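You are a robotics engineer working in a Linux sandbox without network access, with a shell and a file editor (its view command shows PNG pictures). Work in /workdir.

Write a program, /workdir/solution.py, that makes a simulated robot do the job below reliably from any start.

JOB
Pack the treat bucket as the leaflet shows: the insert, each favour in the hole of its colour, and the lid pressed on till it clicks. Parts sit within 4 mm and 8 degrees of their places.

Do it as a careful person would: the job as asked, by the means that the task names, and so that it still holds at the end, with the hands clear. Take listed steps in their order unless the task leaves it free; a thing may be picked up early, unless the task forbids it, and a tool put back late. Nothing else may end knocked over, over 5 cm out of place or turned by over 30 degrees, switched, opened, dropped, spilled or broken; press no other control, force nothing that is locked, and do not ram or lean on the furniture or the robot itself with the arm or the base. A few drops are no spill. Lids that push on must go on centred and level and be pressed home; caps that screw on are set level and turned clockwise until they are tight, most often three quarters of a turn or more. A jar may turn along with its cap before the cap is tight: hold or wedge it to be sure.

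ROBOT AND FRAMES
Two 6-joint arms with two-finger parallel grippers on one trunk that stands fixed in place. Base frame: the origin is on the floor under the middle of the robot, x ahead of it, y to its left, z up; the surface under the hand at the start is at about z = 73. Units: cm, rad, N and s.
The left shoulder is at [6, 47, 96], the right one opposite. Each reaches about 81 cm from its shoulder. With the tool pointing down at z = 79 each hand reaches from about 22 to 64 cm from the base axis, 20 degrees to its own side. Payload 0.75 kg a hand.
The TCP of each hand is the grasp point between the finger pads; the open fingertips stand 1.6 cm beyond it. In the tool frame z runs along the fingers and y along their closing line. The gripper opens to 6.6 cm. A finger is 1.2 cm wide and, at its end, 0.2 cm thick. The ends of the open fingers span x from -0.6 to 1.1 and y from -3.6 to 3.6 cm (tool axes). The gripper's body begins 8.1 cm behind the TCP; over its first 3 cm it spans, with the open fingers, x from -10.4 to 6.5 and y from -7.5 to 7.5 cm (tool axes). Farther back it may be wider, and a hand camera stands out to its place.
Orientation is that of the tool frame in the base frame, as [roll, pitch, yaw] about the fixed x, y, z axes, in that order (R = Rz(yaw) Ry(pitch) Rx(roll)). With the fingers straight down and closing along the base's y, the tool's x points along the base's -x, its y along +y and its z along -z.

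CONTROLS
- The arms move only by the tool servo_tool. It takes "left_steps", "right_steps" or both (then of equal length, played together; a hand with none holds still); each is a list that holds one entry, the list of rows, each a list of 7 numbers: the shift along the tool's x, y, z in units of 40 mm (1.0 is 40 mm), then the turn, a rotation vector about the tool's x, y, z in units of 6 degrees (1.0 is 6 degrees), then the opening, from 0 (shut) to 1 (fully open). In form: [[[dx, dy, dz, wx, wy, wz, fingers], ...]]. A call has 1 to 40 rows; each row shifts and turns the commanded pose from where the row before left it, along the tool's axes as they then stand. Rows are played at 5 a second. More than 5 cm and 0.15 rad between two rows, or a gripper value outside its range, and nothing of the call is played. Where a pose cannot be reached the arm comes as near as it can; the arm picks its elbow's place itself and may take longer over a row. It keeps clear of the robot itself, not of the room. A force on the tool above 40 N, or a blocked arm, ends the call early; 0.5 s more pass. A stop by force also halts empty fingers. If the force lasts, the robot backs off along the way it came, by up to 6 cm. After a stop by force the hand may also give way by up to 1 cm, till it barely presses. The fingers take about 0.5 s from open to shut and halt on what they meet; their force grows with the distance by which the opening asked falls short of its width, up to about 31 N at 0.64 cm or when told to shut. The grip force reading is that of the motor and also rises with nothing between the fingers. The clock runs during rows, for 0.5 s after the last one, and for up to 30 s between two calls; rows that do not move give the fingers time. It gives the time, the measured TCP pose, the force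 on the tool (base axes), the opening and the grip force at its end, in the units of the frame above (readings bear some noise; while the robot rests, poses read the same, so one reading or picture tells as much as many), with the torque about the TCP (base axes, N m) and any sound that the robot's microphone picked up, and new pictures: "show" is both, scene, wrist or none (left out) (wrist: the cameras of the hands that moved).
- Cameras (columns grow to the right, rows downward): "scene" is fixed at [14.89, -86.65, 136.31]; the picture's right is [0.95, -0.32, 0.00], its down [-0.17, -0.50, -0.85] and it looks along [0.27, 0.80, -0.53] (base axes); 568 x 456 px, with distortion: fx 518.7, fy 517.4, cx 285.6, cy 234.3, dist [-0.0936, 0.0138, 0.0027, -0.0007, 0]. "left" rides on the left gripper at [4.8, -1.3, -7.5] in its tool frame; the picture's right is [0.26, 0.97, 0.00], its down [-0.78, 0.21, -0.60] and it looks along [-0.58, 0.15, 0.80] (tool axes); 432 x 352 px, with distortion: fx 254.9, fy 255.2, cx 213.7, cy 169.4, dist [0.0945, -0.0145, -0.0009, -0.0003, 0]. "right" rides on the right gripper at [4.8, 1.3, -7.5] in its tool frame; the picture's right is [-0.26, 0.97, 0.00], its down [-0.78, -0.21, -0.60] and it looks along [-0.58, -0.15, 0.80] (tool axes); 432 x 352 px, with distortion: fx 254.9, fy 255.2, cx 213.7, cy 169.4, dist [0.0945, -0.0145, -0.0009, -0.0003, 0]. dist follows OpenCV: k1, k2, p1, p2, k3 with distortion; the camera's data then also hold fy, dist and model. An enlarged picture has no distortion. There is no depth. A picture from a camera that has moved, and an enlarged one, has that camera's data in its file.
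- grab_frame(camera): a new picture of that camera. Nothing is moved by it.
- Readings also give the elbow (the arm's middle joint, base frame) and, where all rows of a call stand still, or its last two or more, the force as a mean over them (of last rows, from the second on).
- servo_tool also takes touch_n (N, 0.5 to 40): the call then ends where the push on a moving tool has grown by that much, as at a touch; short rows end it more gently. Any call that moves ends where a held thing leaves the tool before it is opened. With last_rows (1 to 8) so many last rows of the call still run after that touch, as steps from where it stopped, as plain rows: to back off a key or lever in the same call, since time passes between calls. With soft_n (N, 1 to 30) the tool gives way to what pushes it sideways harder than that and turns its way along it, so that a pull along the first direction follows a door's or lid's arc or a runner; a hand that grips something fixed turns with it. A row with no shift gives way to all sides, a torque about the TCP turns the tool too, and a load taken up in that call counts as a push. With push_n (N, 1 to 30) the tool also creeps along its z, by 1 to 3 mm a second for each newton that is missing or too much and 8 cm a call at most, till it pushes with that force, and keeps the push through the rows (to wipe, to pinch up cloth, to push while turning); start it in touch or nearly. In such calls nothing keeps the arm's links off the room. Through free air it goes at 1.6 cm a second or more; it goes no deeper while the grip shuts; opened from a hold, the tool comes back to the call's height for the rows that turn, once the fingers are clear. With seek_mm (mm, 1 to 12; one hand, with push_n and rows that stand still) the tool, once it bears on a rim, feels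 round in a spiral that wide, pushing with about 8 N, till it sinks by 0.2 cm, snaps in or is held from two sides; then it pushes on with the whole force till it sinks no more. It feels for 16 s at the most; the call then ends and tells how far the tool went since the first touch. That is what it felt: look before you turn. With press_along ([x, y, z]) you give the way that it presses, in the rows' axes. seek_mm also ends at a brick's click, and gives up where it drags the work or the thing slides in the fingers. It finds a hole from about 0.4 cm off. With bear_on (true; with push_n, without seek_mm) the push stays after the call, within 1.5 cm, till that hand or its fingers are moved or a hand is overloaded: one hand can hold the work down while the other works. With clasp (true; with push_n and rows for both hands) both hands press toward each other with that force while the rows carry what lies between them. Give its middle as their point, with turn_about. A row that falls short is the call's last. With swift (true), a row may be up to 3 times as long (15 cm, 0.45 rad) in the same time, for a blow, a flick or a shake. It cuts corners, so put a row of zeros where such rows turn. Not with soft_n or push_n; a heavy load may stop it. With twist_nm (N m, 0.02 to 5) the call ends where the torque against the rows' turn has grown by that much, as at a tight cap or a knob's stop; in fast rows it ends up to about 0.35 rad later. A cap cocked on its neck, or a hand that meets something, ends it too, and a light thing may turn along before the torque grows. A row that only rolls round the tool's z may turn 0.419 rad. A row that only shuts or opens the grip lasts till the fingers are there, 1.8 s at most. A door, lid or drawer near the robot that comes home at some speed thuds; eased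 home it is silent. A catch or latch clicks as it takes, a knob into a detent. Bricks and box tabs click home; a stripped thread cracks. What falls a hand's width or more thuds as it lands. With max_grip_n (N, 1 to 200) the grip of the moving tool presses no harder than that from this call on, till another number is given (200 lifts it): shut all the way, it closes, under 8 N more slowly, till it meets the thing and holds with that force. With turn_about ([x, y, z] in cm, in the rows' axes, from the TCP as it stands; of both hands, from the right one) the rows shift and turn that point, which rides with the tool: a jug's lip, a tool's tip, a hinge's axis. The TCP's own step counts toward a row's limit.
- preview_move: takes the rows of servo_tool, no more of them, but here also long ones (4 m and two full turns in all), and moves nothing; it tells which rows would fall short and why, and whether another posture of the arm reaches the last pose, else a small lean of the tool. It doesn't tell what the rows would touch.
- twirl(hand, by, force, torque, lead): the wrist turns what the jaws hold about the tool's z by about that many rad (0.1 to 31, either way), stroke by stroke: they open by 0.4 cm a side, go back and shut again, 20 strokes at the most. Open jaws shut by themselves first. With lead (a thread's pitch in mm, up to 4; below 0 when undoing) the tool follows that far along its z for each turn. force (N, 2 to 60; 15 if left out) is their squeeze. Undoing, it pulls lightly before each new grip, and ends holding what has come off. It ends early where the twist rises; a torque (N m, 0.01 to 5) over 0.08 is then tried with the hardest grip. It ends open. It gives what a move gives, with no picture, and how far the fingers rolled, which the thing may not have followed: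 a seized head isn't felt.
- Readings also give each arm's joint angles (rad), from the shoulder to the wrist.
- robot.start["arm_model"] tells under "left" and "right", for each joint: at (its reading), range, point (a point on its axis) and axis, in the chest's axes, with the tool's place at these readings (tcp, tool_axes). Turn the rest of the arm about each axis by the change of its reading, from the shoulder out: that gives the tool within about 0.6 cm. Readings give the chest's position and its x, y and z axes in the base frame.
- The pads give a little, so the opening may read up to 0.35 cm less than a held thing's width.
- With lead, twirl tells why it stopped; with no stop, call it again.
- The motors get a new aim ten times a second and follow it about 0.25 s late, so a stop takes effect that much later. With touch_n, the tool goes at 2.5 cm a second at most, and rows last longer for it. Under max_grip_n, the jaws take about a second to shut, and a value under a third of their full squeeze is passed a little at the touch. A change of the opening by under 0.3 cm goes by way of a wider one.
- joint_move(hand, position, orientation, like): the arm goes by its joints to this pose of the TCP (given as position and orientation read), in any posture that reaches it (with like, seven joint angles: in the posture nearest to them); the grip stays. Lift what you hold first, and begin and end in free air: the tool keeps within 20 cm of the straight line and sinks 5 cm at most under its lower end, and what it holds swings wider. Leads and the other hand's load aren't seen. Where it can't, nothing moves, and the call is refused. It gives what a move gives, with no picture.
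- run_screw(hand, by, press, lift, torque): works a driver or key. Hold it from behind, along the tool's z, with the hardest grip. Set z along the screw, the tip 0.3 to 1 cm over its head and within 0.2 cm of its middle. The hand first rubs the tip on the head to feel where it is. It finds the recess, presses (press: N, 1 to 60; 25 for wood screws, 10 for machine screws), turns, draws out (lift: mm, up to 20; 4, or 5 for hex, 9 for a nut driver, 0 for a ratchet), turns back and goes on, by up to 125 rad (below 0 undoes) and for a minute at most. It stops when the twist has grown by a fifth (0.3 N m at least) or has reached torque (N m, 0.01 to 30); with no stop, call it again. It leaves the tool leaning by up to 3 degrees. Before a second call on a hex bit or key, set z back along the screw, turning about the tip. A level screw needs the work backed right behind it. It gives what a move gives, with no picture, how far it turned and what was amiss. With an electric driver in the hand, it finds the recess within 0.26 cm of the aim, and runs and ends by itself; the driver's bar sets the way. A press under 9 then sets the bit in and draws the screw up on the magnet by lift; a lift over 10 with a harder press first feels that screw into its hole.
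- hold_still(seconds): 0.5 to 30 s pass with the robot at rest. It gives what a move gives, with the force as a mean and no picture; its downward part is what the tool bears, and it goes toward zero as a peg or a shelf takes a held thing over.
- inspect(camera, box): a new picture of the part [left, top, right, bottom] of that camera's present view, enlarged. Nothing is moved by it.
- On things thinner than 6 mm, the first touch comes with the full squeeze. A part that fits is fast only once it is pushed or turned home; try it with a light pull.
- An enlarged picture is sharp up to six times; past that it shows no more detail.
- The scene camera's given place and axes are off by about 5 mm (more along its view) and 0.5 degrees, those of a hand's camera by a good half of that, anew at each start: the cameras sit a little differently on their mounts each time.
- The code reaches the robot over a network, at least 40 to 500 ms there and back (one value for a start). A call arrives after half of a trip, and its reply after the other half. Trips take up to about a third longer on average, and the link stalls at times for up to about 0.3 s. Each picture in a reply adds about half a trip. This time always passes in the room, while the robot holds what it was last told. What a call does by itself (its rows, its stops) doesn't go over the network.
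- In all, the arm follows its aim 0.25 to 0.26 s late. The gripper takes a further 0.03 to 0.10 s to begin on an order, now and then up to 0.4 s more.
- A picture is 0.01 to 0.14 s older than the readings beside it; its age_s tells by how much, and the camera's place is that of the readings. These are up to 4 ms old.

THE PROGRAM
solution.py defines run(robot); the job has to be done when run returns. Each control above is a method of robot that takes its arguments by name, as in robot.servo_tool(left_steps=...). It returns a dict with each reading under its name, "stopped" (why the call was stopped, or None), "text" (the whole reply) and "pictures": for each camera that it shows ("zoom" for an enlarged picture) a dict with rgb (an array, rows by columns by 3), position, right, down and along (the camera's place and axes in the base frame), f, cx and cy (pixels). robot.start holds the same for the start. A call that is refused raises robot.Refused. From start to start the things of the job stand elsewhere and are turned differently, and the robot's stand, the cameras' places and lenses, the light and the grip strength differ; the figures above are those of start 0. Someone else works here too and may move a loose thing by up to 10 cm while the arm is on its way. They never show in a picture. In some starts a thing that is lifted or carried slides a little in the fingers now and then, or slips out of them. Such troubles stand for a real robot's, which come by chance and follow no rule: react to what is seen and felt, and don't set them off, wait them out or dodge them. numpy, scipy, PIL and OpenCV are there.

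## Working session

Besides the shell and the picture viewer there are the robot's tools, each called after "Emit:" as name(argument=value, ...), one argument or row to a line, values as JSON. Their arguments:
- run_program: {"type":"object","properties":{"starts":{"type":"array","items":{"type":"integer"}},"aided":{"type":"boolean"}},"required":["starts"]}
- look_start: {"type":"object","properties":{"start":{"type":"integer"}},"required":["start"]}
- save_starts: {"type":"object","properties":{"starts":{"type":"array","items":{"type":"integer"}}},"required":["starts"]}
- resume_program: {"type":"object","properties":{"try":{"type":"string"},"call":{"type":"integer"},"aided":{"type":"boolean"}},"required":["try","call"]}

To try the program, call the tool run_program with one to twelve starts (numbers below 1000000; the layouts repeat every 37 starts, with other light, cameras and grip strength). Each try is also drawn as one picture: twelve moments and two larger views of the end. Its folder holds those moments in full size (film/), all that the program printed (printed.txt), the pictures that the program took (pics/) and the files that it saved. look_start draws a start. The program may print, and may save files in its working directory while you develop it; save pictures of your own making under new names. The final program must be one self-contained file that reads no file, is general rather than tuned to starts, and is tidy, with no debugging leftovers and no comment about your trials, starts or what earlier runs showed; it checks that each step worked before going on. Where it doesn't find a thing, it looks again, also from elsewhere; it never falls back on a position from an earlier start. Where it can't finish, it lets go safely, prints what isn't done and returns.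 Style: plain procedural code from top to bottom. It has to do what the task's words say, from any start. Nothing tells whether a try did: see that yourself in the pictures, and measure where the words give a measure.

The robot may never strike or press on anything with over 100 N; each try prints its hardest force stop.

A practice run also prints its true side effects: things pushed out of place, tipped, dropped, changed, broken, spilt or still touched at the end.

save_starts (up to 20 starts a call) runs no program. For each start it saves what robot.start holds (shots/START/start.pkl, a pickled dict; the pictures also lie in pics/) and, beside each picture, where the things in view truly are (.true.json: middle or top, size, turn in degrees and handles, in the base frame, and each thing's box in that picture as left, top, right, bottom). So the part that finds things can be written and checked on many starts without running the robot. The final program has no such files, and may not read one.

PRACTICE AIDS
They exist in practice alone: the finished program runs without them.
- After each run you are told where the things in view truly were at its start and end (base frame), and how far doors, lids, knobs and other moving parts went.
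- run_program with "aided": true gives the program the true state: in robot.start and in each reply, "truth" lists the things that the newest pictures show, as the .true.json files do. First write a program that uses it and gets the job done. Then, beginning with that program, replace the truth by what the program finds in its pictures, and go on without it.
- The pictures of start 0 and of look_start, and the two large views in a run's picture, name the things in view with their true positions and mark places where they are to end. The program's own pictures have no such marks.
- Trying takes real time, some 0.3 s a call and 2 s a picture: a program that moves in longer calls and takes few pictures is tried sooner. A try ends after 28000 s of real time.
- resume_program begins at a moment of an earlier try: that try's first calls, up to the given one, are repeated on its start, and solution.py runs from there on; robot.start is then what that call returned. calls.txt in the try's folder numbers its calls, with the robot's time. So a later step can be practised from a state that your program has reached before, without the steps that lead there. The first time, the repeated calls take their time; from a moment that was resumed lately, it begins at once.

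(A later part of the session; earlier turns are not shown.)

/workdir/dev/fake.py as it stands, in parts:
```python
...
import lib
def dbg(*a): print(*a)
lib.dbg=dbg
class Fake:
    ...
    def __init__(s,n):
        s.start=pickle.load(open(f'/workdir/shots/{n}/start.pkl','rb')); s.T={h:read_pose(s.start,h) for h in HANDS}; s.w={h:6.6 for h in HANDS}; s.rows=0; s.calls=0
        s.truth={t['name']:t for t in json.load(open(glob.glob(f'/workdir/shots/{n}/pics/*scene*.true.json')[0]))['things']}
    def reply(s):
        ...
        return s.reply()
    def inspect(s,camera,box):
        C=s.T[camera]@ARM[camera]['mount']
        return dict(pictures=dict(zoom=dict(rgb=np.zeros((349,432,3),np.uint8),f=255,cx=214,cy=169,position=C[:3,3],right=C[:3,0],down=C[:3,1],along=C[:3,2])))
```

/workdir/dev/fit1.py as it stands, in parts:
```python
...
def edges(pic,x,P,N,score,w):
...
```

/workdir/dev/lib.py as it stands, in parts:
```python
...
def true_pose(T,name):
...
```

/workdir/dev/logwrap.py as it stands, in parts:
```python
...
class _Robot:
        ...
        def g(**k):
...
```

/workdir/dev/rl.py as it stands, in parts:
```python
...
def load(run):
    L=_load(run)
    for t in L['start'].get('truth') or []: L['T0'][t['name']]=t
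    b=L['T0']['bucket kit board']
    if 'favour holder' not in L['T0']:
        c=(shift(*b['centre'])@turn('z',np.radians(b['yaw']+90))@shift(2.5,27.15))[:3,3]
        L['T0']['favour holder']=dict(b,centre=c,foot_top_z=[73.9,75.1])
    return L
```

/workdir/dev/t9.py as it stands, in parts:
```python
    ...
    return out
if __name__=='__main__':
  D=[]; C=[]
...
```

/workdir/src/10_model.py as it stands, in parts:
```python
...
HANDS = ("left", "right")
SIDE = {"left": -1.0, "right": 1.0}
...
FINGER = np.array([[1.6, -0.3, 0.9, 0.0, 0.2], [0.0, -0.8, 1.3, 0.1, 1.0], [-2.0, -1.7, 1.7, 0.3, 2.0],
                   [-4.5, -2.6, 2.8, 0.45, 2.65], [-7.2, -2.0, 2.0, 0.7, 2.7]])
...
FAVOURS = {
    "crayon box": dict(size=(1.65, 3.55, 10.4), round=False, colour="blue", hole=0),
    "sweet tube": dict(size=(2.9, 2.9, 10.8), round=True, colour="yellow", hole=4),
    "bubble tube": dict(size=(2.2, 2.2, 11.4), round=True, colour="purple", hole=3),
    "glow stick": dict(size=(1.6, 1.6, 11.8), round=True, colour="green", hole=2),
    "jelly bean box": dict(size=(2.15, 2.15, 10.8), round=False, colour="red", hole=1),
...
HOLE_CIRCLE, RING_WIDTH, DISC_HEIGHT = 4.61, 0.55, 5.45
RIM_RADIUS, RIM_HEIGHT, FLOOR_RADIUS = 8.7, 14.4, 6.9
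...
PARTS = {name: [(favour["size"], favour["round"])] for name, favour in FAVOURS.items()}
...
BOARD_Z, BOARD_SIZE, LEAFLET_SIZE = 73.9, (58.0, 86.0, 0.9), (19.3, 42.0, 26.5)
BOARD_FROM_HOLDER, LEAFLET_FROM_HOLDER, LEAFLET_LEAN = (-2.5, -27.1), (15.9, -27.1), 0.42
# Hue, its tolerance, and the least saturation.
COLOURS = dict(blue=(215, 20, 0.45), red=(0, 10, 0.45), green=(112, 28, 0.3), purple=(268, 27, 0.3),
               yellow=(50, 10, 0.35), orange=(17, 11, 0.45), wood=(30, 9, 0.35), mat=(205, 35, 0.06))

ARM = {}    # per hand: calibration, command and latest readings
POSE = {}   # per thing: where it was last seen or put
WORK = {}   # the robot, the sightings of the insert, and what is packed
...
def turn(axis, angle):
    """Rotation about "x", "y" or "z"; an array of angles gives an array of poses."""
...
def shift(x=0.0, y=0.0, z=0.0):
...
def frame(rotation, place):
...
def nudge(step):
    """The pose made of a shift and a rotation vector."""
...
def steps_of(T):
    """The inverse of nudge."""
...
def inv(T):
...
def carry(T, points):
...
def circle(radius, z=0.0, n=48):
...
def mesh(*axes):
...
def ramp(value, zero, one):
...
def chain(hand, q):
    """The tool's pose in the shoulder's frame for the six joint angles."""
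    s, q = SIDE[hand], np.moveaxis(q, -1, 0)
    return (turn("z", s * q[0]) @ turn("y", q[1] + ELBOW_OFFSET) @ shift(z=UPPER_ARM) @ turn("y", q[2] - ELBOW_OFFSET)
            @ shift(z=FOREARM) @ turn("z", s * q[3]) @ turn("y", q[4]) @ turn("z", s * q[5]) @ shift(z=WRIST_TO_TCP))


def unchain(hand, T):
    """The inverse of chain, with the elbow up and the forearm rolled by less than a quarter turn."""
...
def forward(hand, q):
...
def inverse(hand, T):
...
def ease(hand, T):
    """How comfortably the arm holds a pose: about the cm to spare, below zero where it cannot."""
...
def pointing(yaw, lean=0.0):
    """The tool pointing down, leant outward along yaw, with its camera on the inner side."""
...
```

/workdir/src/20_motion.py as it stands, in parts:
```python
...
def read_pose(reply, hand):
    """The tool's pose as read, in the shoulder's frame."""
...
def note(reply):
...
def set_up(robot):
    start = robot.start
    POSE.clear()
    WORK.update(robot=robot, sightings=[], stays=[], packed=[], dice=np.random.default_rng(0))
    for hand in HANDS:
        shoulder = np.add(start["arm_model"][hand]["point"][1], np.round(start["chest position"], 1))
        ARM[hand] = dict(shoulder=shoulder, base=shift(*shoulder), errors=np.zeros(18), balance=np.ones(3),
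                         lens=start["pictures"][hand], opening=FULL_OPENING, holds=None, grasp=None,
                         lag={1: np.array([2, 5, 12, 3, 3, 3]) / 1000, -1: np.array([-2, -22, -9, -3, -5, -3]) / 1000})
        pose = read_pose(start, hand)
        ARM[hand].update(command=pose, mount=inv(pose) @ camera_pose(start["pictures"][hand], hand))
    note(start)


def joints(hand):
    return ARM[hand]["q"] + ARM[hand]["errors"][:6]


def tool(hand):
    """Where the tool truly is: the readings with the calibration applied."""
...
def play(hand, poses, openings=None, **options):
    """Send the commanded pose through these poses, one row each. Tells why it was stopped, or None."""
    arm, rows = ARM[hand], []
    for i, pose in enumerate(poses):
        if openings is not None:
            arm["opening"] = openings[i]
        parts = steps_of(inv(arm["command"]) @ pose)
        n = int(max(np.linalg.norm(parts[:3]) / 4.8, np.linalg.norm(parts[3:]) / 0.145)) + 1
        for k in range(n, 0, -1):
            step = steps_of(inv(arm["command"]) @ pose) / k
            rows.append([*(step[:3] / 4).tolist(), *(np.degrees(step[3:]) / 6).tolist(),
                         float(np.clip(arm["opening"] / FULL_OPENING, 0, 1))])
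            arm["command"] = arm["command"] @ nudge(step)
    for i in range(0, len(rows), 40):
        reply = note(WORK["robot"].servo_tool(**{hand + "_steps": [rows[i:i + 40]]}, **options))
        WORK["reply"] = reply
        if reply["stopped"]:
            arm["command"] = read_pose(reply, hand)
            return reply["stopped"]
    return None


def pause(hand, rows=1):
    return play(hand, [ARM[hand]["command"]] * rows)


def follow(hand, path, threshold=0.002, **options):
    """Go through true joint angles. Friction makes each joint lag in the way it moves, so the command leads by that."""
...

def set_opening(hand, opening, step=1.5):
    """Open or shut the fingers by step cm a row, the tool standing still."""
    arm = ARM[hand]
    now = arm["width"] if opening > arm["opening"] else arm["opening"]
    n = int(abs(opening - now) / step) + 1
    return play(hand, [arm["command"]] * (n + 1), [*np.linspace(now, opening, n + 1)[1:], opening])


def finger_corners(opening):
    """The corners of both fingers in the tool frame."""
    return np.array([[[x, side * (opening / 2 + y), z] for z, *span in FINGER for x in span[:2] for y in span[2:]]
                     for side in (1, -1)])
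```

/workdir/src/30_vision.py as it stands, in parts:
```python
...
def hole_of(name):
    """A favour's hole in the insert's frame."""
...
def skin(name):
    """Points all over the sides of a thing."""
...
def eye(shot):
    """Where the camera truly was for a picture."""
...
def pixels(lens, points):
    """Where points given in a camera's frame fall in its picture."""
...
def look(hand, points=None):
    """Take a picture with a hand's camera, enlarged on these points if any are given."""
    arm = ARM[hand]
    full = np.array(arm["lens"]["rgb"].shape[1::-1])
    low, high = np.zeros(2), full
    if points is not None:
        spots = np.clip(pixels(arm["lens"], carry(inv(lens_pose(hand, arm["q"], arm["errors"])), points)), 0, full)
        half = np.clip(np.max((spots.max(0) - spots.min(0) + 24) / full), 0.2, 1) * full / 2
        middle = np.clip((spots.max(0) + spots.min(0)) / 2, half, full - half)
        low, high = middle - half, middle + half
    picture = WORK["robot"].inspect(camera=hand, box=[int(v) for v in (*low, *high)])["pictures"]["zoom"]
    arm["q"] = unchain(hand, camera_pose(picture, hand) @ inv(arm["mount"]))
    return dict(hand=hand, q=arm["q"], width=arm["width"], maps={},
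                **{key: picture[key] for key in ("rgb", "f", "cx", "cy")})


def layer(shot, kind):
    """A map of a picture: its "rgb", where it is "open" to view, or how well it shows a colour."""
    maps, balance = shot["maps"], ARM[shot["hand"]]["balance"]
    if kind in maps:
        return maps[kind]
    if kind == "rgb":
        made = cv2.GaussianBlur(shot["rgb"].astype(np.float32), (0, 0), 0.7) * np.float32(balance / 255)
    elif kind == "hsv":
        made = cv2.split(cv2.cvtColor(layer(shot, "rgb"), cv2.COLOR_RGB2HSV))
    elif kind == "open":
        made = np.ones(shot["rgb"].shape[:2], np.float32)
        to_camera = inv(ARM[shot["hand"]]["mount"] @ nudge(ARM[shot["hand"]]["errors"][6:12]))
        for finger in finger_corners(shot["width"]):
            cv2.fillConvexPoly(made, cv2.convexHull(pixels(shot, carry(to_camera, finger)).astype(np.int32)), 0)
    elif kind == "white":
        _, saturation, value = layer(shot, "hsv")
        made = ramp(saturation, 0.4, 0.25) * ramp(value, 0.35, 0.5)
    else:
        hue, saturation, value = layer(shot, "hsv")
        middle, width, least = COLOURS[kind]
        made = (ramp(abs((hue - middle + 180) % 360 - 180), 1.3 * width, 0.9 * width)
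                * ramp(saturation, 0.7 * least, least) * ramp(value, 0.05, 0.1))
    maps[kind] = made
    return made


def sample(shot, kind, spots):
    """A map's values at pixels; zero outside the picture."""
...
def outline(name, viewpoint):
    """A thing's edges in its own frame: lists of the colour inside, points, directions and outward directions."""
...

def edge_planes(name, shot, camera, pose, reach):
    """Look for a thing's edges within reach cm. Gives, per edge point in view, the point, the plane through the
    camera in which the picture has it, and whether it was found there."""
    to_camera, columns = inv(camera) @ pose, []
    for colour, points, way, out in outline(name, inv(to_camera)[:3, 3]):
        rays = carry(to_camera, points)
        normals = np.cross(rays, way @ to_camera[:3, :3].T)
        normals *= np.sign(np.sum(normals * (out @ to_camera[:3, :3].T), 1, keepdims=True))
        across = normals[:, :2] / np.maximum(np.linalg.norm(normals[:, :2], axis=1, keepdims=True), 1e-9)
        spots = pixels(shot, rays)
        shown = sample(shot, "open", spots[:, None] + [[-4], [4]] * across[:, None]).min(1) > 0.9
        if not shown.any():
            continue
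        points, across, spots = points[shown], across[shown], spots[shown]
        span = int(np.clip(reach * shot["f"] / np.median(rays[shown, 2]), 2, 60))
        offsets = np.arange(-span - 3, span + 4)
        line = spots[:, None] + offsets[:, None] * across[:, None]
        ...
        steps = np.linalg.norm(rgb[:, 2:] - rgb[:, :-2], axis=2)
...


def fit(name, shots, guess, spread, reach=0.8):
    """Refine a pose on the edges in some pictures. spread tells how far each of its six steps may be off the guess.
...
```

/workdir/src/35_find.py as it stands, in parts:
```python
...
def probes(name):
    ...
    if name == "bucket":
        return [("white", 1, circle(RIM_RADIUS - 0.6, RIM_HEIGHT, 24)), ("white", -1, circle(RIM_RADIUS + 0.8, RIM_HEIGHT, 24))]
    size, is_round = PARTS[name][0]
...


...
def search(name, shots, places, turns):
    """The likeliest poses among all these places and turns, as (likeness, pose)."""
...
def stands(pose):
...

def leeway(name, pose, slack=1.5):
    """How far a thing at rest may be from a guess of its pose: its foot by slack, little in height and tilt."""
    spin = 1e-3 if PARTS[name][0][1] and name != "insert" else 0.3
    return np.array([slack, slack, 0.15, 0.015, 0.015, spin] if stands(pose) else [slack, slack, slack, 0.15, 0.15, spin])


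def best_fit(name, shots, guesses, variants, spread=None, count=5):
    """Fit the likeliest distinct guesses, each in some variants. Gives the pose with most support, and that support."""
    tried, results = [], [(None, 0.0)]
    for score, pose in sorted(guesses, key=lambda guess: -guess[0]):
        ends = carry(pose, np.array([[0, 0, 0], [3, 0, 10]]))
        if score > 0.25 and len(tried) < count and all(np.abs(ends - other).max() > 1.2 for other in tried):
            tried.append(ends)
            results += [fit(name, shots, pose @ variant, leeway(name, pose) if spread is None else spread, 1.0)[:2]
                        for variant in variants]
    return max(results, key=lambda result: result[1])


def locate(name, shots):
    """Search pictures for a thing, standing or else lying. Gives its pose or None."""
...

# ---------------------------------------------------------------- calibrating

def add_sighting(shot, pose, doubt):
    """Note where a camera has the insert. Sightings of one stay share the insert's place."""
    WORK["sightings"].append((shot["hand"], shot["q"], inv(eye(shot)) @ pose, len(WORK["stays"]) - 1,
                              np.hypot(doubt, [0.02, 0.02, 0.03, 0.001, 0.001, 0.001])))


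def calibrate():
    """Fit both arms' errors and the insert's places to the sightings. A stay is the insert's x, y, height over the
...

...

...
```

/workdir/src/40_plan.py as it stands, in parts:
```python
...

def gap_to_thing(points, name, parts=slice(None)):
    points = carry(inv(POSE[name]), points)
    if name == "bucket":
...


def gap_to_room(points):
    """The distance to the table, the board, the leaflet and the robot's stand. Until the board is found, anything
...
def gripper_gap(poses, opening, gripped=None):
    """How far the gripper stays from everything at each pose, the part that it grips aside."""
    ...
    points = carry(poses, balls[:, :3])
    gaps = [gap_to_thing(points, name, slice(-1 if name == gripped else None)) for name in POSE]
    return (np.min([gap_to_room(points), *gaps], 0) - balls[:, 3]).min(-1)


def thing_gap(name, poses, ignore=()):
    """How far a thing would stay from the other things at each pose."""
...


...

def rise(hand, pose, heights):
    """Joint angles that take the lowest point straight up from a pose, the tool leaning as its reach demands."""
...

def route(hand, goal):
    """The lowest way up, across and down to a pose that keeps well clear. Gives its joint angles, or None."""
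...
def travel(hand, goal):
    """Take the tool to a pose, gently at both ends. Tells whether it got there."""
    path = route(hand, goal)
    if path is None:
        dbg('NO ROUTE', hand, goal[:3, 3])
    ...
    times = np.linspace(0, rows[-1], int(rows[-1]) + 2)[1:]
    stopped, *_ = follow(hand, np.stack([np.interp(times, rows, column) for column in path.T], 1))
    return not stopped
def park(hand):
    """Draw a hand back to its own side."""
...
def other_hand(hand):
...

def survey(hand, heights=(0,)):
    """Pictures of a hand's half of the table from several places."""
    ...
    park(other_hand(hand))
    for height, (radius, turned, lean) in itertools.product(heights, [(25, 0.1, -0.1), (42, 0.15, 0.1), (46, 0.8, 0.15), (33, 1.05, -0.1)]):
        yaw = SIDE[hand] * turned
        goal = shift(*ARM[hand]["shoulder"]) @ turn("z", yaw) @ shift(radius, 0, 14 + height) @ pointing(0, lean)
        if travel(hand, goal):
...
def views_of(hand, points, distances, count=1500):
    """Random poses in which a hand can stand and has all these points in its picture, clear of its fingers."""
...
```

```bash
cd /workdir && python - <<'E'
s=open('src/10_model.py').read()
a=s.index('COLOURS = dict'); b=s.index('ARM = {}')
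s=s[:a]+'''COLOURS = dict(blue=(219, 18, 0.42), red=(3, 10, 0.5), green=(108, 28, 0.3), purple=(276, 28, 0.28),
               yellow=(48, 10, 0.4), orange=(16, 11, 0.45), wood=(29, 8, 0.4), mat=(208, 35, 0.07))
DISC_COLOUR = np.array([0.238, 0.21, 0.212])
INSERT_FLOOR, BUCKET_FLOOR, LID_OVERLAP = 0.2, 0.2, 0.7

'''+s[b:]
open('src/10_model.py','w').write(s)

s=open('src/20_motion.py').read()
s=s.replace('''def joints(hand):''','''def take_over(hand):
    """Command the pose that is read, so that the rows after it start from a known pose."""
    arm = ARM[hand]
    pose = chain(hand, arm["q"] + (arm["lag"][1] + arm["lag"][-1]) / 2)
    note(WORK["robot"].joint_move(hand=hand, position=(pose[:3, 3] + arm["shoulder"]).tolist(),
                                  orientation=Rotation.from_matrix(pose[:3, :3]).as_euler("xyz").tolist(),
                                  like=np.insert(arm["q"], 2, 0).tolist()))
    arm.update(command=pose, adrift=False)


def joints(hand):''')
s=s.replace('holds=None, grasp=None,','holds=None, grasp=None, adrift=True,')
s=s.replace('lag={1: np.array([2, 5, 12, 3, 3, 3]) / 1000, -1: np.array([-2, -22, -9, -3, -5, -3]) / 1000}','lag={1: np.array([3, 0, 2, 3, 3, 3]) / 1000, -1: np.array([-3, -24, -12, -3, -5, -3]) / 1000}')
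s=s.replace('''            arm["command"] = read_pose(reply, hand)
''','''            arm.update(command=read_pose(reply, hand), adrift=True)
''')
a=s.index('def pause'); b=s.index('def set_opening')
s=s[:a]+'''def follow(hand, path, **options):
    """Go through true joint angles. Friction makes each joint lag in the way it moves, so the command leads by that.
    Tells why it was stopped, or None, and the way that each joint went last."""
    arm = ARM[hand]
    lead = unchain(hand, arm["command"]) - arm["q"]
    last, way, commands = joints(hand), np.zeros(6), []
    for q in path:
        moves = abs(q - last) > 0.002
        way = np.where(moves, np.sign(q - last), way)
        last = np.where(moves | (way * (q - last) > 0), q, last)
        lead = np.where(way > 0, arm["lag"][1], np.where(way < 0, arm["lag"][-1], lead))
        commands.append(last - arm["errors"][:6] + lead)
    return play(hand, list(chain(hand, np.array(commands))), **options), way


def learn_lag(hand, way):
    arm = ARM[hand]
    lag = unchain(hand, arm["command"]) - arm["q"]
    for sign, known in arm["lag"].items():
        known += (way == sign) * np.clip(0.6 * (lag - known), -0.008, 0.008)


def glide(hand, goal, step=1.0, free=True, **options):
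    """Move the tool in a straight line, by step cm a row. Tells whether it went all the way."""
    start = tool(hand)
    parts = steps_of(inv(start) @ goal)
    n = int(max(np.linalg.norm(parts[:3]) / step, np.linalg.norm(parts[3:]) / 0.05)) + 1
    stopped, way = follow(hand, inverse(hand, np.array([start @ nudge(parts * k / n) for k in range(1, n + 1)])), **options)
    if free and not stopped:
        learn_lag(hand, way)
    return not stopped


def inch(hand, change, rows=1, **options):
    """Turn the joints by a little. One that turns back first takes up most of its play. Tells whether that ran."""
    arm = ARM[hand]
    lead = unchain(hand, arm["command"]) - arm["q"]
    middle, half = (arm["lag"][1] + arm["lag"][-1]) / 2, (arm["lag"][1] - arm["lag"][-1]) / 2
    way = np.sign(change) * (abs(change) > 0.0004)
    lead = np.where(way * (lead - middle) < 0.5 * half * abs(way), middle + 0.5 * half * way, lead)
    path = arm["q"] + lead + np.outer(np.arange(1, rows + 1) / rows, change * abs(way))
    return not play(hand, list(chain(hand, path)), **options)


def settle(hand, goal, tolerance=0.12):
    """Bring the lowest point of the tool or its load to where the goal pose has it."""
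    tip = lowest_point(hand)[None]
    for _ in range(5):
        if np.linalg.norm(carry(goal, tip) - carry(tool(hand), tip)) < tolerance:
            break
        if not inch(hand, inverse(hand, goal) - joints(hand)):
            return False
    return np.linalg.norm(carry(goal, tip) - carry(tool(hand), tip)) < 0.45


def lowest_point(hand):
    """The fingertips or the foot of what they hold, in the tool frame."""
    return ARM[hand]["grasp"][:3, 3] if ARM[hand]["holds"] else np.array([0, 0, FINGER[0, 0]])


'''+s[b:]
a=s.index('def set_opening'); b=s.index('def finger_corners')
s=s[:a]+'''def set_opening(hand, opening, step=7.0):
    """Open or shut the fingers by step cm a row, the tool standing still."""
    arm = ARM[hand]
    n = int(abs(opening - arm["width"]) / step) + 1
    return not play(hand, [arm["command"]] * n, np.linspace(arm["width"], opening, n + 1)[1:])


'''+s[b:]
open('src/20_motion.py','w').write(s)

s=open('src/30_vision.py').read()
s=s.replace('''    return dict(hand=hand, q=arm["q"], width=arm["width"], maps={},
''','''    held = {arm["holds"]: tool(hand) @ arm["grasp"]} if arm["holds"] else {}
    return dict(hand=hand, q=arm["q"], width=arm["width"], held=held, maps={},
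''')
s=s.replace('made = ramp(saturation, 0.4, 0.25) * ramp(value, 0.35, 0.5)','made = ramp(saturation, 0.38, 0.26) * ramp(value, 0.3, 0.42) * (1 - layer(shot, "mat"))')
s=s.replace('''def edge_planes(''','''def unhidden(name, points, viewpoint, things):
    """Which of these points on a thing the other things leave in sight."""
    ways = viewpoint - points
    ways /= np.linalg.norm(ways, axis=1, keepdims=True)
    rays = points[:, None] + np.arange(0.3, 15, 0.6)[:, None] * ways[:, None]
    gaps = [gap_to_thing(rays, other, pose, slice(other == name, None)) for other, pose in things.items()
            if other != "lid" and (other != name or name == "insert")]
    return np.min([np.ones(rays.shape[:2]), *gaps], (0, 2)) > 0


def edge_planes(''')
s=s.replace('''        if not shown.any():''','''        shown[shown] = unhidden(name, carry(pose, points[shown]), camera[:3, 3], {**POSE, **shot["held"], name: pose})
        if not shown.any():''')
open('src/30_vision.py','w').write(s)

s=open('src/35_find.py').read()
s=s.replace('''[("white", 1, circle(RIM_RADIUS - 0.6, RIM_HEIGHT, 24)), ("white", -1, circle(RIM_RADIUS + 0.8, RIM_HEIGHT, 24))]''',
'''[("white", 1, circle(RIM_RADIUS - 0.6, RIM_HEIGHT, 24)), ("white", -0.9, circle(RIM_RADIUS + 0.8, RIM_HEIGHT, 24)),
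                ("orange", 0.6, circle(RIM_RADIUS - 0.7, RIM_HEIGHT - 4, 12))]''')
a=s.index('def leeway'); b=s.index('def best_fit')
s=s[:a]+'''def leeway(name, pose, slack=1.5):
    """How far a thing at rest may be from a guess of its pose: by slack sideways, but little in height and tilt."""
    upward = abs(pose[2, :3]) > 0.7
    spread = np.r_[np.where(upward, 0.25 if stands(pose) else 0.6, slack), np.where(upward, 0.3, 0.015 if stands(pose) else 0.06)]
    return spread * [1, 1, 1, 1, 1, 0.01 if PARTS[name][0][1] and name != "insert" else 1]


def variants(name, pose):
    """The turns and flips of a thing that look much alike from afar."""
    size, is_round = PARTS[name][0]
    if name not in FAVOURS or (is_round and stands(pose)):
        return [pose]
    if stands(pose):
        return list(pose @ turn("z", np.arange(6) * np.pi / (12 if size[0] == size[1] else 6)))
    ends = [pose, pose @ shift(z=size[2]) @ turn("x", np.pi)]
    return ends + [end @ turn("z", np.pi / 2) for end in ends if size[0] != size[1]]


'''+s[b:]
a=s.index('def best_fit'); b=s.index('# ---------------------------------------------------------------- calibrating')
s=s[:a]+'''def best_fit(name, shots, guesses, spread=None):
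    """Fit the likeliest distinct guesses. Gives the pose with the most support, and that support."""
    tried, results = [], [(None, 0.0)]
    for score, pose in sorted(guesses, key=lambda guess: -guess[0]):
        ends = carry(pose, np.array([[0, 0, 0], [3, 0, 10]]))
        if score < 0.25 or len(tried) == 4 or max(support for _, support in results) > 0.8:
            break
        if all(np.abs(ends - other).max() > 1.2 for other in tried):
            tried.append(ends)
            results += [fit(name, shots, guess, leeway(name, guess) if spread is None else spread, 1.0)[:2]
                        for guess in variants(name, pose)]
    return max(results, key=lambda result: result[1])


def locate(name, shots, near=None):
    """Search pictures for a thing, standing or else lying, anywhere or near a place. Gives its pose or None."""
    x, y = mesh(np.arange(14, 76, 0.6), np.arange(-64, 60, 0.6))
    places, (size, _) = np.c_[x, y, np.full(len(x), BOARD_Z)], PARTS[name][0]
    if near is not None:
        places = places[np.linalg.norm(places[:, :2] - near[:2], axis=1) < 22]
    if name == "insert":
        pose, support = best_fit(name, shots, sum(map(ring_pairs, shots), []), [1.5, 1.5, 3, 0.1, 0.1, 0.2])
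    elif name == "holder":
        pose, support = best_fit(name, shots, search(name, shots, places[::2], turn("z", np.arange(-0.48, 0.5, 0.06))))
    else:
        pose, support = best_fit(name, shots, search(name, shots, places, [np.eye(4)]))
    if name in FAVOURS and support < 0.7:
        lying = turn("z", np.arange(16) * np.pi / 16) @ turn("y", np.pi / 2) @ shift(z=-size[2] / 2)
        other = best_fit(name, shots, search(name, shots, places + [0, 0, size[0] / 2 - 0.4], lying))
        pose, support = max((pose, support), other, key=lambda result: result[1])
    dbg('locate', name, None if pose is None else pose[:3, 3], None if pose is None else pose[:3, 2], float(support))
    return pose if support > 0.4 else None


'''+s[b:]
s=s.replace('''def calibrate():''','''def balance_colours(shot, pose):
    """Set a camera's white balance by the insert's dark disc."""
    spots = pixels(shot, carry(inv(eye(shot)) @ pose, circle(7.0, DISC_HEIGHT)))
    gains = DISC_COLOUR / np.median(sample(shot, "rgb", spots)[sample(shot, "open", spots) > 0.9], 0)
    ARM[shot["hand"]]["balance"] *= (gains / gains.mean()) ** 0.5


def calibrate():''')
open('src/35_find.py','w').write(s)

s=open('src/40_plan.py').read()
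s=s.replace('''def gap_to_thing(points, name, parts=slice(None)):
    points = carry(inv(POSE[name]), points)''','''def gap_to_thing(points, name, pose, parts=slice(None)):
    points = carry(inv(pose), points)''')
s=s.replace('gap_to_thing(points, name, slice(-1 if name == gripped else None)) for name in POSE]','gap_to_thing(points, name, pose, slice(-1 if name == gripped else None)) for name, pose in POSE.items()]')
a=s.index('def thing_gap'); b=s.index('def rise')
s=s[:a]+'''def thing_gap(name, poses):
    """How far a thing would stay from the other things at each pose."""
    points = carry(poses, skin(name))
    return np.min([gap_to_thing(points, other, pose) for other, pose in POSE.items() if other != name], (0, -1))


def path_gap(hand, path):
    arm, poses = ARM[hand], forward(hand, path)
    gaps = gripper_gap(poses, max(arm["opening"], arm["width"]))
    if arm["holds"]:
        load = poses @ arm["grasp"]
        gaps = np.min([gaps, thing_gap(arm["holds"], load), gap_to_room(carry(load, skin(arm["holds"]))).min(-1)], 0)
    return gaps


'''+s[b:]
s=s.replace('''    path = route(hand, goal)
    if path is None:''','''    if ARM[hand]["adrift"] and path_gap(hand, joints(hand)[None])[0] > 1:
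        take_over(hand)
    path = route(hand, goal)
    if path is None:''')
s=s.replace('stopped, *_ = follow(','stopped, _ = follow(')
s=s.replace('[(25, 0.1, -0.1), (42, 0.15, 0.1), (46, 0.8, 0.15), (33, 1.05, -0.1)]','[(27, 0.2, -0.1), (42, 0.6, -0.05), (33, 1.05, -0.15)]')
s=s.replace('''def survey(hand, heights=(0,)):''','''def survey(hand, aside=0.0):''').replace('for height, (radius, turned, lean) in itertools.product(heights, [','for radius, turned, lean in ([').replace('yaw = SIDE[hand] * turned','yaw = SIDE[hand] * (turned + aside)').replace('14 + height','14')
s=s.replace('''                add_sighting(shot, pose, doubt)
''','''                add_sighting(shot, pose, doubt)
                balance_colours(shot, pose)
''')
open('src/40_plan.py','w').write(s)
E
cat > src/45_choose.py <<'E'


def sight(hand, name):
    """Measure a thing from where the hand is. Tells whether it was seen about where it was thought to be."""
    known = POSE[name]
    shot = look(hand, carry(known, skin(name) * [1.15, 1.15, 1]))
    results = []
    for guess in [known] + variants(name, known)[1:]:
        results.append(fit(name, [shot], guess, leeway(name, guess, 1.0))[:2])
        if stands(guess) and results[-1][1] > 0.85:
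            break
    pose, support = max(results, key=lambda result: result[1])
    dbg('sight', hand, name, shot['id'], (pose - known)[:3, 3], np.degrees(steps_of(inv(known) @ pose)[3:]), np.array([r[1] for r in results]))
    if support > 0.55:
        POSE[name] = pose
    return support > 0.55


def view(hand, name, distances=(22, 38), unlike=None):
    """Go to a pose from which a thing shows well: one near by, or one unlike some joint angles."""
    points = carry(POSE[name], np.vstack([edges[1] for edges in outline(name, np.array([0.0, 0.0, 60.0]))])[::4])
    poses = views_of(hand, points, distances)
    way = np.linalg.norm((inverse(hand, poses) - (joints(hand) if unlike is None else unlike)) * [2, 1.5, 1, 1, 1, 0.4], axis=1)
    order = np.argsort(way if unlike is None else -way)[:60]
    if not len(order):
        return False
    shown = [unhidden(name, points, (poses[i] @ ARM[hand]["mount"])[:3, 3], POSE).mean() for i in order]
    return travel(hand, poses[order[np.argmax(shown - np.arange(len(order)) / 400)]])


def find_again(hand, name):
    """Look for a thing that is not where it was: near there, then all over the table. Tells whether it was found."""
    shots, last = [], POSE.pop(name, None)
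    if last is not None:
        around = last[:3, 3] * [1, 1, 0] + circle(9, BOARD_Z + 4, 8)
        for _ in range(2):
            poses = views_of(hand, around, (36, 48))
            if len(poses) and travel(hand, poses[np.argsort(abs(inverse(hand, poses) - joints(hand)).sum(1))[len(poses) // 4 * len(shots)]]):
                shots.append(look(hand))
    pose = locate(name, shots, last[:3, 3]) if shots else None
    for aside in (0.0, 0.2, -0.2):
        if pose is None:
            pose = locate(name, survey(hand, aside) + survey(other_hand(hand), aside))
    if pose is not None:
        POSE[name] = pose
    return pose is not None


# ---------------------------------------------------------------- choosing grips and places

def grip_width(name, grips):
    size, is_round = PARTS[name][-1]
    return np.full(grips.shape[:-2], size[0]) if is_round else abs(grips[..., 0, 1]) * size[0] + abs(grips[..., 1, 1]) * size[1]


def grips_on(name):
    """The ways to grip a thing near its top, as tool poses in its frame, and how far each leans."""
    size, is_round = PARTS[name][-1]
    yaws = np.arange(24) * np.pi / 12 if is_round else np.arange(4) * np.pi / 2
    if stands(POSE[name]):
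        yaw, lean, depth, back = mesh(yaws, np.radians(np.arange(-20, 66, 5)), [0.8 if name == "lid" else 1.3], [0])
    else:
        yaw, lean, depth, back = mesh(yaws, np.radians([-75, -65, -55, -45, 45, 55, 65, 75]), [2, 3.5], [0, 0.4, 0.8, 1.1])
    grips = shift(z=size[2] - depth) @ pointing(yaw, lean) @ shift(-0.25, 0, -back)
    level = abs((POSE[name] @ grips)[:, 2, 1]) < 0.2
    return grips[level], lean[level]


def strain(hand, poses):
    """The cost of holding the arm in each pose."""
    spare = ease(hand, poses)
    return np.where(spare > 0, 2 * ramp(spare, 2.5, 0) + 0.1 * abs(inverse(hand, poses)[..., 5]), np.inf)


def crowding(name, poses, openings):
    """The cost of having the gripper so near to other things, at each pose and on the way down to it."""
    gaps = np.zeros(len(poses))
    for opening in np.unique(openings.round(1)):
        alike = openings.round(1) == opening
        gaps[alike] = gripper_gap(shift(z=np.array([0, 2, 4.5]))[:, None] @ poses[alike], opening, name).min(0)
    return np.where(gaps > 0.02, 4 * ramp(gaps, 1.2, 0) ** 2, np.inf)


def final_places(name):
    """The poses, all equally right, in which a thing is packed."""
    size, is_round = PARTS[name][0]
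    count = 24 if is_round else 4 if size[0] == size[1] else 2
    if name in FAVOURS:
        place = POSE["insert"] @ hole_of(name) @ shift(z=INSERT_FLOOR - DISC_HEIGHT)
    else:
        place = POSE["bucket"] @ shift(z=BUCKET_FLOOR if name == "insert" else RIM_HEIGHT - LID_OVERLAP)
    return place @ turn("z", np.arange(count) * 2 * np.pi / count), np.zeros(count)


def resting_places(name):
    """Free places on the board from which the hand that is nearer to the bucket can take a thing, and their costs."""
    radius, bucket = PARTS[name][0][0][1] / 2, POSE["bucket"][:3, 3]
    x, y = mesh(*[np.arange(radius + 2 - side / 2, side / 2 - radius - 2, 1.5) for side in BOARD_SIZE[:2]])
    places = POSE["holder"] @ shift(*BOARD_FROM_HOLDER) @ shift(x, y)
    places = shift(places[:, 0, 3], places[:, 1, 3], BOARD_Z)
    shoulder = min((arm["shoulder"] for arm in ARM.values()), key=lambda place: np.linalg.norm(place - bucket))
    reach, way = (np.linalg.norm((places[:, :3, 3] - place)[:, :2], axis=1) for place in (shoulder, bucket))
    gaps = np.minimum(thing_gap(name, places), gap_to_room(carry(places, circle(radius, 8, 12))).min(-1))
    room = 1.0 if name == "insert" else 2.5
    costs = 0.4 * np.maximum(reach - 54, 0) + 3 * ramp(gaps, room + 3.5, room) + 0.03 * way
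    kept = np.flatnonzero((gaps > room) & (way > RIM_RADIUS) & (reach < 68))
    kept = kept[WORK["dice"].permutation(len(kept))[:150]]
    turns = turn("z", np.arange(24) * np.pi / 12)
    return (places[kept, None] @ turns).reshape(-1, 4, 4), np.repeat(costs[kept], 24)


def best_way(hand, name, grips, grip_costs, places, place_costs):
    """The cheapest pair of a grip and a place to put a thing with it, as (cost, grip, place)."""
    costs = np.stack([place_costs + cost + strain(hand, places @ grip) for grip, cost in zip(grips, grip_costs)], 1)
    order, best = np.argsort(costs, None), (np.inf, None, None)
    for first in range(0, min(len(order), 6000), 300):
        i, j = np.unravel_index(order[first:first + 300], costs.shape)
        if costs[i[0], j[0]] >= best[0]:
            break
        full = costs[i, j] + crowding(name, places[i] @ grips[j], grip_width(name, grips[j]) + 0.8)
        k = np.argmin(full)
        best = min(best, (full[k], grips[j[k]], places[i[k]]), key=lambda way: way[0])
    return best


def choose(name):
    """How to move a thing next: (cost, hand, grip, place, whether that is its final place)."""
    grips, leans = grips_on(name)
    ways, resting = [(np.inf, None, None, None, False)], resting_places(name)
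    for hand in HANDS:
        costs = strain(hand, POSE[name] @ grips)
        can = np.isfinite(costs)
        costs[can] += crowding(name, POSE[name] @ grips[can], grip_width(name, grips[can]) + 1.6)
        upright = 0.25 if name == "insert" else 0.17
        for final, places, lean_costs in ((True, final_places(name), ((leans - 0.05) / upright) ** 2 + 99 * (leans > 0.6)),
                                          (False, resting, 5 + 1.5 * abs(leans) + (leans < 0))):
            total = costs + lean_costs + (not stands(POSE[name])) * 3 * (1 + (POSE[name] @ grips)[:, 2, 2])
            kept = np.argsort(total)[:200 if final else 50]
            kept = kept[total[kept] < 50]
            if len(kept) and len(places[0]):
                cost, grip, place = best_way(hand, name, grips[kept], total[kept], *places)
                ways.append((cost, hand, grip, place, final))
    return min(ways, key=lambda way: way[0])
E
cat > dev/t12.py <<'E'
from fake import *
def tp(r,n):
    T=r.truth
    if 'favour holder' not in T:
        b=T['bucket kit board']; c=(shift(*b['centre'])@turn('z',np.radians(b['yaw']+90))@shift(2.5,27.15))[:3,3]; T['favour holder']=dict(b,centre=c,foot_top_z=[73.9,75.1])
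    return true_pose(T,n)
def lean(g): return np.degrees(np.arctan2(g[2,0],-g[2,2]))
def go(h,T,o):
    if not travel(h,T): o.append('!ROUTE'); r.T[h]=T; ARM[h]['command']=inv(shift(*ARM[h]['shoulder']))@T; note(r.reply())
if __name__=='__main__':
 for n in map(int,sys.argv[1:]):
  r=Fake(n); 
  for f in glob.glob(f'shots/{n}/pics/*.true.json'):
    for t in json.load(open(f))['things']: r.truth.setdefault(t['name'],t)
  set_up(r); t=time.time(); o=[]
  for k in ['holder','bucket','lid','insert',*FAVOURS]: POSE[k]=tp(r,k)
  for name in ['insert',*FAVOURS,'lid']:
    o.append('|'+name[:3])
    for hop in range(4):
        cost,h,grip,place,final=choose(name)
        if h is None: o.append('!NONE'); POSE.pop(name); break
        o.append('%s%.0f:%.0f'%(h[0].upper() if final else h[0],lean(grip),cost))
        park(other_hand(h)); w=float(grip_width(name,grip)); ARM[h]['opening']=w+1.6; r.w[h]=ARM[h]['width']=w+1.6
        go(h,forward(h,rise(h,POSE[name]@grip,np.array([4.5]))[0]),o); glide(h,POSE[name]@grip)
        ARM[h].update(holds=name,grasp=inv(grip),opening=w); r.w[h]=ARM[h]['width']=w; POSE.pop(name)
        go(h,forward(h,rise(h,place@grip,np.array([(6.5 if name in FAVOURS else 16 if name=='insert' else 2) if final else 2]))[0]),o); glide(h,place@grip)
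        ARM[h].update(holds=None,opening=w+0.8); r.w[h]=ARM[h]['width']=w+.8; POSE[name]=place
        if final: break
  print(n,' '.join(o),r.rows,'%.0fs'%(time.time()-t),flush=True)
E
python - <<'E'
s=open('/workdir/dev/fake.py').read()
s=s.replace("s.T={h:read_pose(s.start,h) for h in HANDS}","s.T={h:frame(Rotation.from_euler('xyz',s.start[h+'_orientation']).as_matrix(),s.start[h+'_position']) for h in HANDS}")
s=s.replace("    def inspect(","    def joint_move(s,hand,position,orientation,like):\n        s.T[hand]=frame(Rotation.from_euler('xyz',orientation).as_matrix(),position); return s.reply()\n    def inspect(")
s=s.replace("def dbg(*a): print(*a)","def dbg(*a): pass")
open('/workdir/dev/fake.py','w').write(s)
E
export OMP_NUM_THREADS=1 OPENBLAS_NUM_THREADS=1; (python dev/t12.py $(seq 0 2 36) > out/a.txt 2>&1 &  python dev/t12.py $(seq 1 2 35) > out/b.txt 2>&1; wait); sort -n out/a.txt out/b.txt
```

```text
0 |ins l-0:7 R-5:0 |cra l-25:6 R10:3 |swe l-0:6 R5:3 |bub l-25:6 R-5:1 |glo l-0:5 R-5:1 |jel l-15:6 R-5:2 |lid R-0:2 893 8s
1 |ins R20:5 |cra l-0:6 R10:3 |swe l-5:6 R5:3 |bub l-20:6 R-5:1 |glo l-0:5 R-5:1 |jel l-10:6 R-5:2 |lid R-0:2 831 8s
2 |ins R-10:0 |cra l-20:6 R-15:3 |swe l65:10 R5:3 |bub R-20:6 |glo l-5:6 R-0:1 |jel l-40:7 R-5:2 |lid R-0:2 823 6s
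3 |ins R-25:6 |cra l-30:6 R-15:3 |swe l-0:6 R5:3 |bub l-25:6 R-5:1 |glo l-0:5 R-5:0 |jel l-15:6 R-5:2 |lid R-0:2 848 7s
4 |ins R-5:0 |cra R-20:5 |swe l-5:6 R5:3 |bub R-20:5 |glo l-0:6 R-0:1 |jel l-35:7 R-5:2 |lid R-0:2 650 5s
5 |ins R-15:1 |cra l-0:6 R-15:3 |swe l-10:6 R5:3 |bub R-20:6 |glo l-0:5 R-0:1 |jel l-15:6 R-5:2 |lid R-0:2 741 6s
6 |ins R-10:0 |cra l-0:6 R-15:3 |swe l-45:7 R5:3 |bub R-20:6 |glo l-10:6 R-0:1 |jel l-40:8 R-5:2 |lid R-0:2 760 6s
7 |ins R-20:1 |cra l-5:6 R-15:3 |swe R-15:4 |bub R-20:4 |glo l-0:6 R-0:1 |jel l-15:6 R-0:3 |lid R-0:2 662 5s
8 |ins l-0:6 R-5:0 |cra l-30:6 R10:3 |swe l-75:8 R5:3 |bub R-20:4 |glo l-0:5 R-5:1 |jel l-15:6 R-5:2 |lid R-0:2 816 7s
9 |ins R-10:0 |cra l-10:6 R-15:3 |swe l-0:5 R-5:3 |bub l-25:6 R-5:1 |glo l-0:5 R-0:0 |jel l-20:6 R-5:3 |lid R-0:2 842 7s
10 |ins R-5:0 |cra l-20:6 R-15:3 |swe l-0:6 R5:3 |bub R-10:3 |glo l-0:6 R-5:1 |jel l-25:6 R-5:2 |lid R-0:2 712 7s
11 |ins R-20:2 |cra !NONE |swe l-20:6 R-10:2 |bub l-25:6 R-5:1 |glo l-0:5 R-5:1 |jel l-15:6 R-10:2 |lid R-0:2 712 6s
12 |ins R-20:2 |cra l-0:6 R10:3 |swe l-0:6 R5:3 |bub l-30:6 R-5:1 |glo l-0:6 R-5:1 |jel l-20:6 R-5:2 |lid R-0:2 837 7s
13 |ins R-10:1 |cra l-0:6 R-15:3 |swe l-35:6 R5:3 |bub l-35:7 R-5:1 |glo l-5:6 R-5:0 |jel l-35:7 R-5:2 |lid R-0:2 831 6s
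14 |ins R-5:0 |cra l-65:8 R-15:3 |swe l-15:6 R-5:3 |bub R-20:4 |glo l-10:6 R-0:1 |jel l-40:8 R-0:3 |lid R-0:2 754 6s
15 |ins R-15:1 |cra l-0:6 R-15:3 |swe l-75:8 R5:3 |bub R-20:6 |glo l-0:6 R-0:1 |jel l-15:6 R-5:2 |lid R-0:2 760 8s
16 |ins R-10:0 |cra l-0:6 R-15:3 |swe l-0:6 R-5:3 |bub R-20:5 |glo l-0:5 R-0:0 |jel l-15:6 R-5:2 |lid R-0:2 737 9s
17 |ins L-10:1 |cra L5:6 |swe L-20:5 |bub L-20:5 |glo L-15:4 |jel L-0:3 |lid R-0:2 449 3s
18 |ins R-15:1 |cra l-5:6 R-15:3 |swe l-35:7 R5:3 |bub l-25:6 R-0:1 |glo l-0:5 R-0:1 |jel l-15:6 R-5:2 |lid R-0:2 813 9s
19 |ins r-50:8 R-5:0 |cra l-0:6 R-15:3 |swe l-30:6 R5:3 |bub l-35:8 R-5:1 |glo l-10:6 R-5:1 |jel l-40:7 R-10:3 |lid R-0:2 915 9s
20 |ins R-25:6 |cra l-0:6 R-15:3 |swe R15:6 |bub l-25:6 R-5:1 |glo l-0:5 R-5:1 |jel l-15:6 R-5:2 |lid R-0:2 804 7s
21 |ins R-20:1 |cra l-5:6 R-15:3 |swe l-15:6 R-5:3 |bub R-5:1 |glo l-0:6 R-0:1 |jel R-5:4 |lid R-0:2 661 8s
22 |ins R-15:1 |cra l-0:6 R10:3 |swe l-0:5 R5:3 |bub l-20:6 R-5:1 |glo l-0:5 R-5:1 |jel l-10:6 R-5:2 |lid R-0:2 805 10s
23 |ins l-0:7 R-5:0 |cra l-0:6 R-15:3 |swe l-0:6 R5:3 |bub l-30:6 R-5:1 |glo l-0:6 R-10:1 |jel l-20:6 R-10:4 |lid R-5:2 885 10s
24 |ins l-0:6 R-5:0 |cra l-5:6 R-15:3 |swe l-0:6 R-5:3 |bub l-25:6 R-5:1 |glo l-0:5 R-0:1 |jel l-15:6 R-5:3 |lid R-0:2 930 14s
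25 |ins R-10:0 |cra l-0:6 R-15:3 |swe l-0:6 R5:3 |bub R-20:6 |glo l-10:6 R-0:1 |jel l-45:8 R-5:2 |lid R-0:2 735 9s
26 |ins l-0:8 R-15:1 |cra l-35:7 R-15:3 |swe l-10:6 R-5:3 |bub l-20:6 R-5:1 |glo l-0:6 R-0:0 |jel l-10:6 R-5:2 |lid R-0:2 930 9s
27 |ins L-5:0 |cra l-75:13 L-15:3 |swe l-75:10 R5:3 |bub L-0:2 |glo L-0:1 |jel L-10:5 |lid R-0:2 632 11s
28 |ins L-25:6 |cra R-15:3 |swe R5:3 |bub l-25:6 R-5:1 |glo l-0:5 R-5:1 |jel l-15:6 R-5:2 |lid R-0:2 683 11s
29 |ins l-0:7 R-5:0 |cra l-5:6 R-15:3 |swe l-0:6 R5:3 |bub l-10:6 R-5:1 |glo l-0:6 R-0:1 |jel l-0:6 R-5:3 |lid R-0:2 917 12s
30 |ins R-5:0 |cra l-0:6 R-15:3 |swe l-0:6 R5:3 |bub R5:3 |glo l-5:6 R-0:1 |jel r-35:7 R-5:2 |lid R-0:2 715 10s
31 |ins l-0:8 R-5:0 |cra l-0:6 R-15:3 |swe R5:3 |bub l-35:7 R-5:1 |glo l-0:6 R-5:0 |jel l-30:6 R-5:2 |lid R-0:2 829 11s
32 |ins R-5:0 |cra l-0:6 R-15:3 |swe l-0:5 R-5:3 |bub R-20:5 |glo l-0:5 R-0:0 |jel l-15:6 R-5:2 |lid R-0:2 760 11s
33 |ins R-20:3 |cra l-5:6 R10:3 |swe l-0:6 R5:3 |bub R-10:2 |glo l-0:5 R-5:1 |jel l-0:6 R-5:2 |lid R-0:2 725 12s
34 |ins L-20:1 |cra l-0:5 R-15:3 |swe l-0:5 R-5:3 |bub l-5:6 R-5:1 |glo l-0:5 R-0:0 |jel L-10:5 |lid R-0:2 770 12s
35 |ins l-0:7 R-5:0 |cra l-0:6 R-15:3 |swe l-10:6 R5:3 |bub l-30:6 R-5:1 |glo l-0:5 R-5:1 |jel l-20:6 R-5:2 |lid R-0:2 901 13s
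36 |ins R-25:5 |cra l-0:6 R-15:3 |swe !NONE |bub l-35:7 R-10:1 |glo l-5:6 R-10:1 |jel l-30:6 R-5:2 |lid R-0:2 696 8s
```

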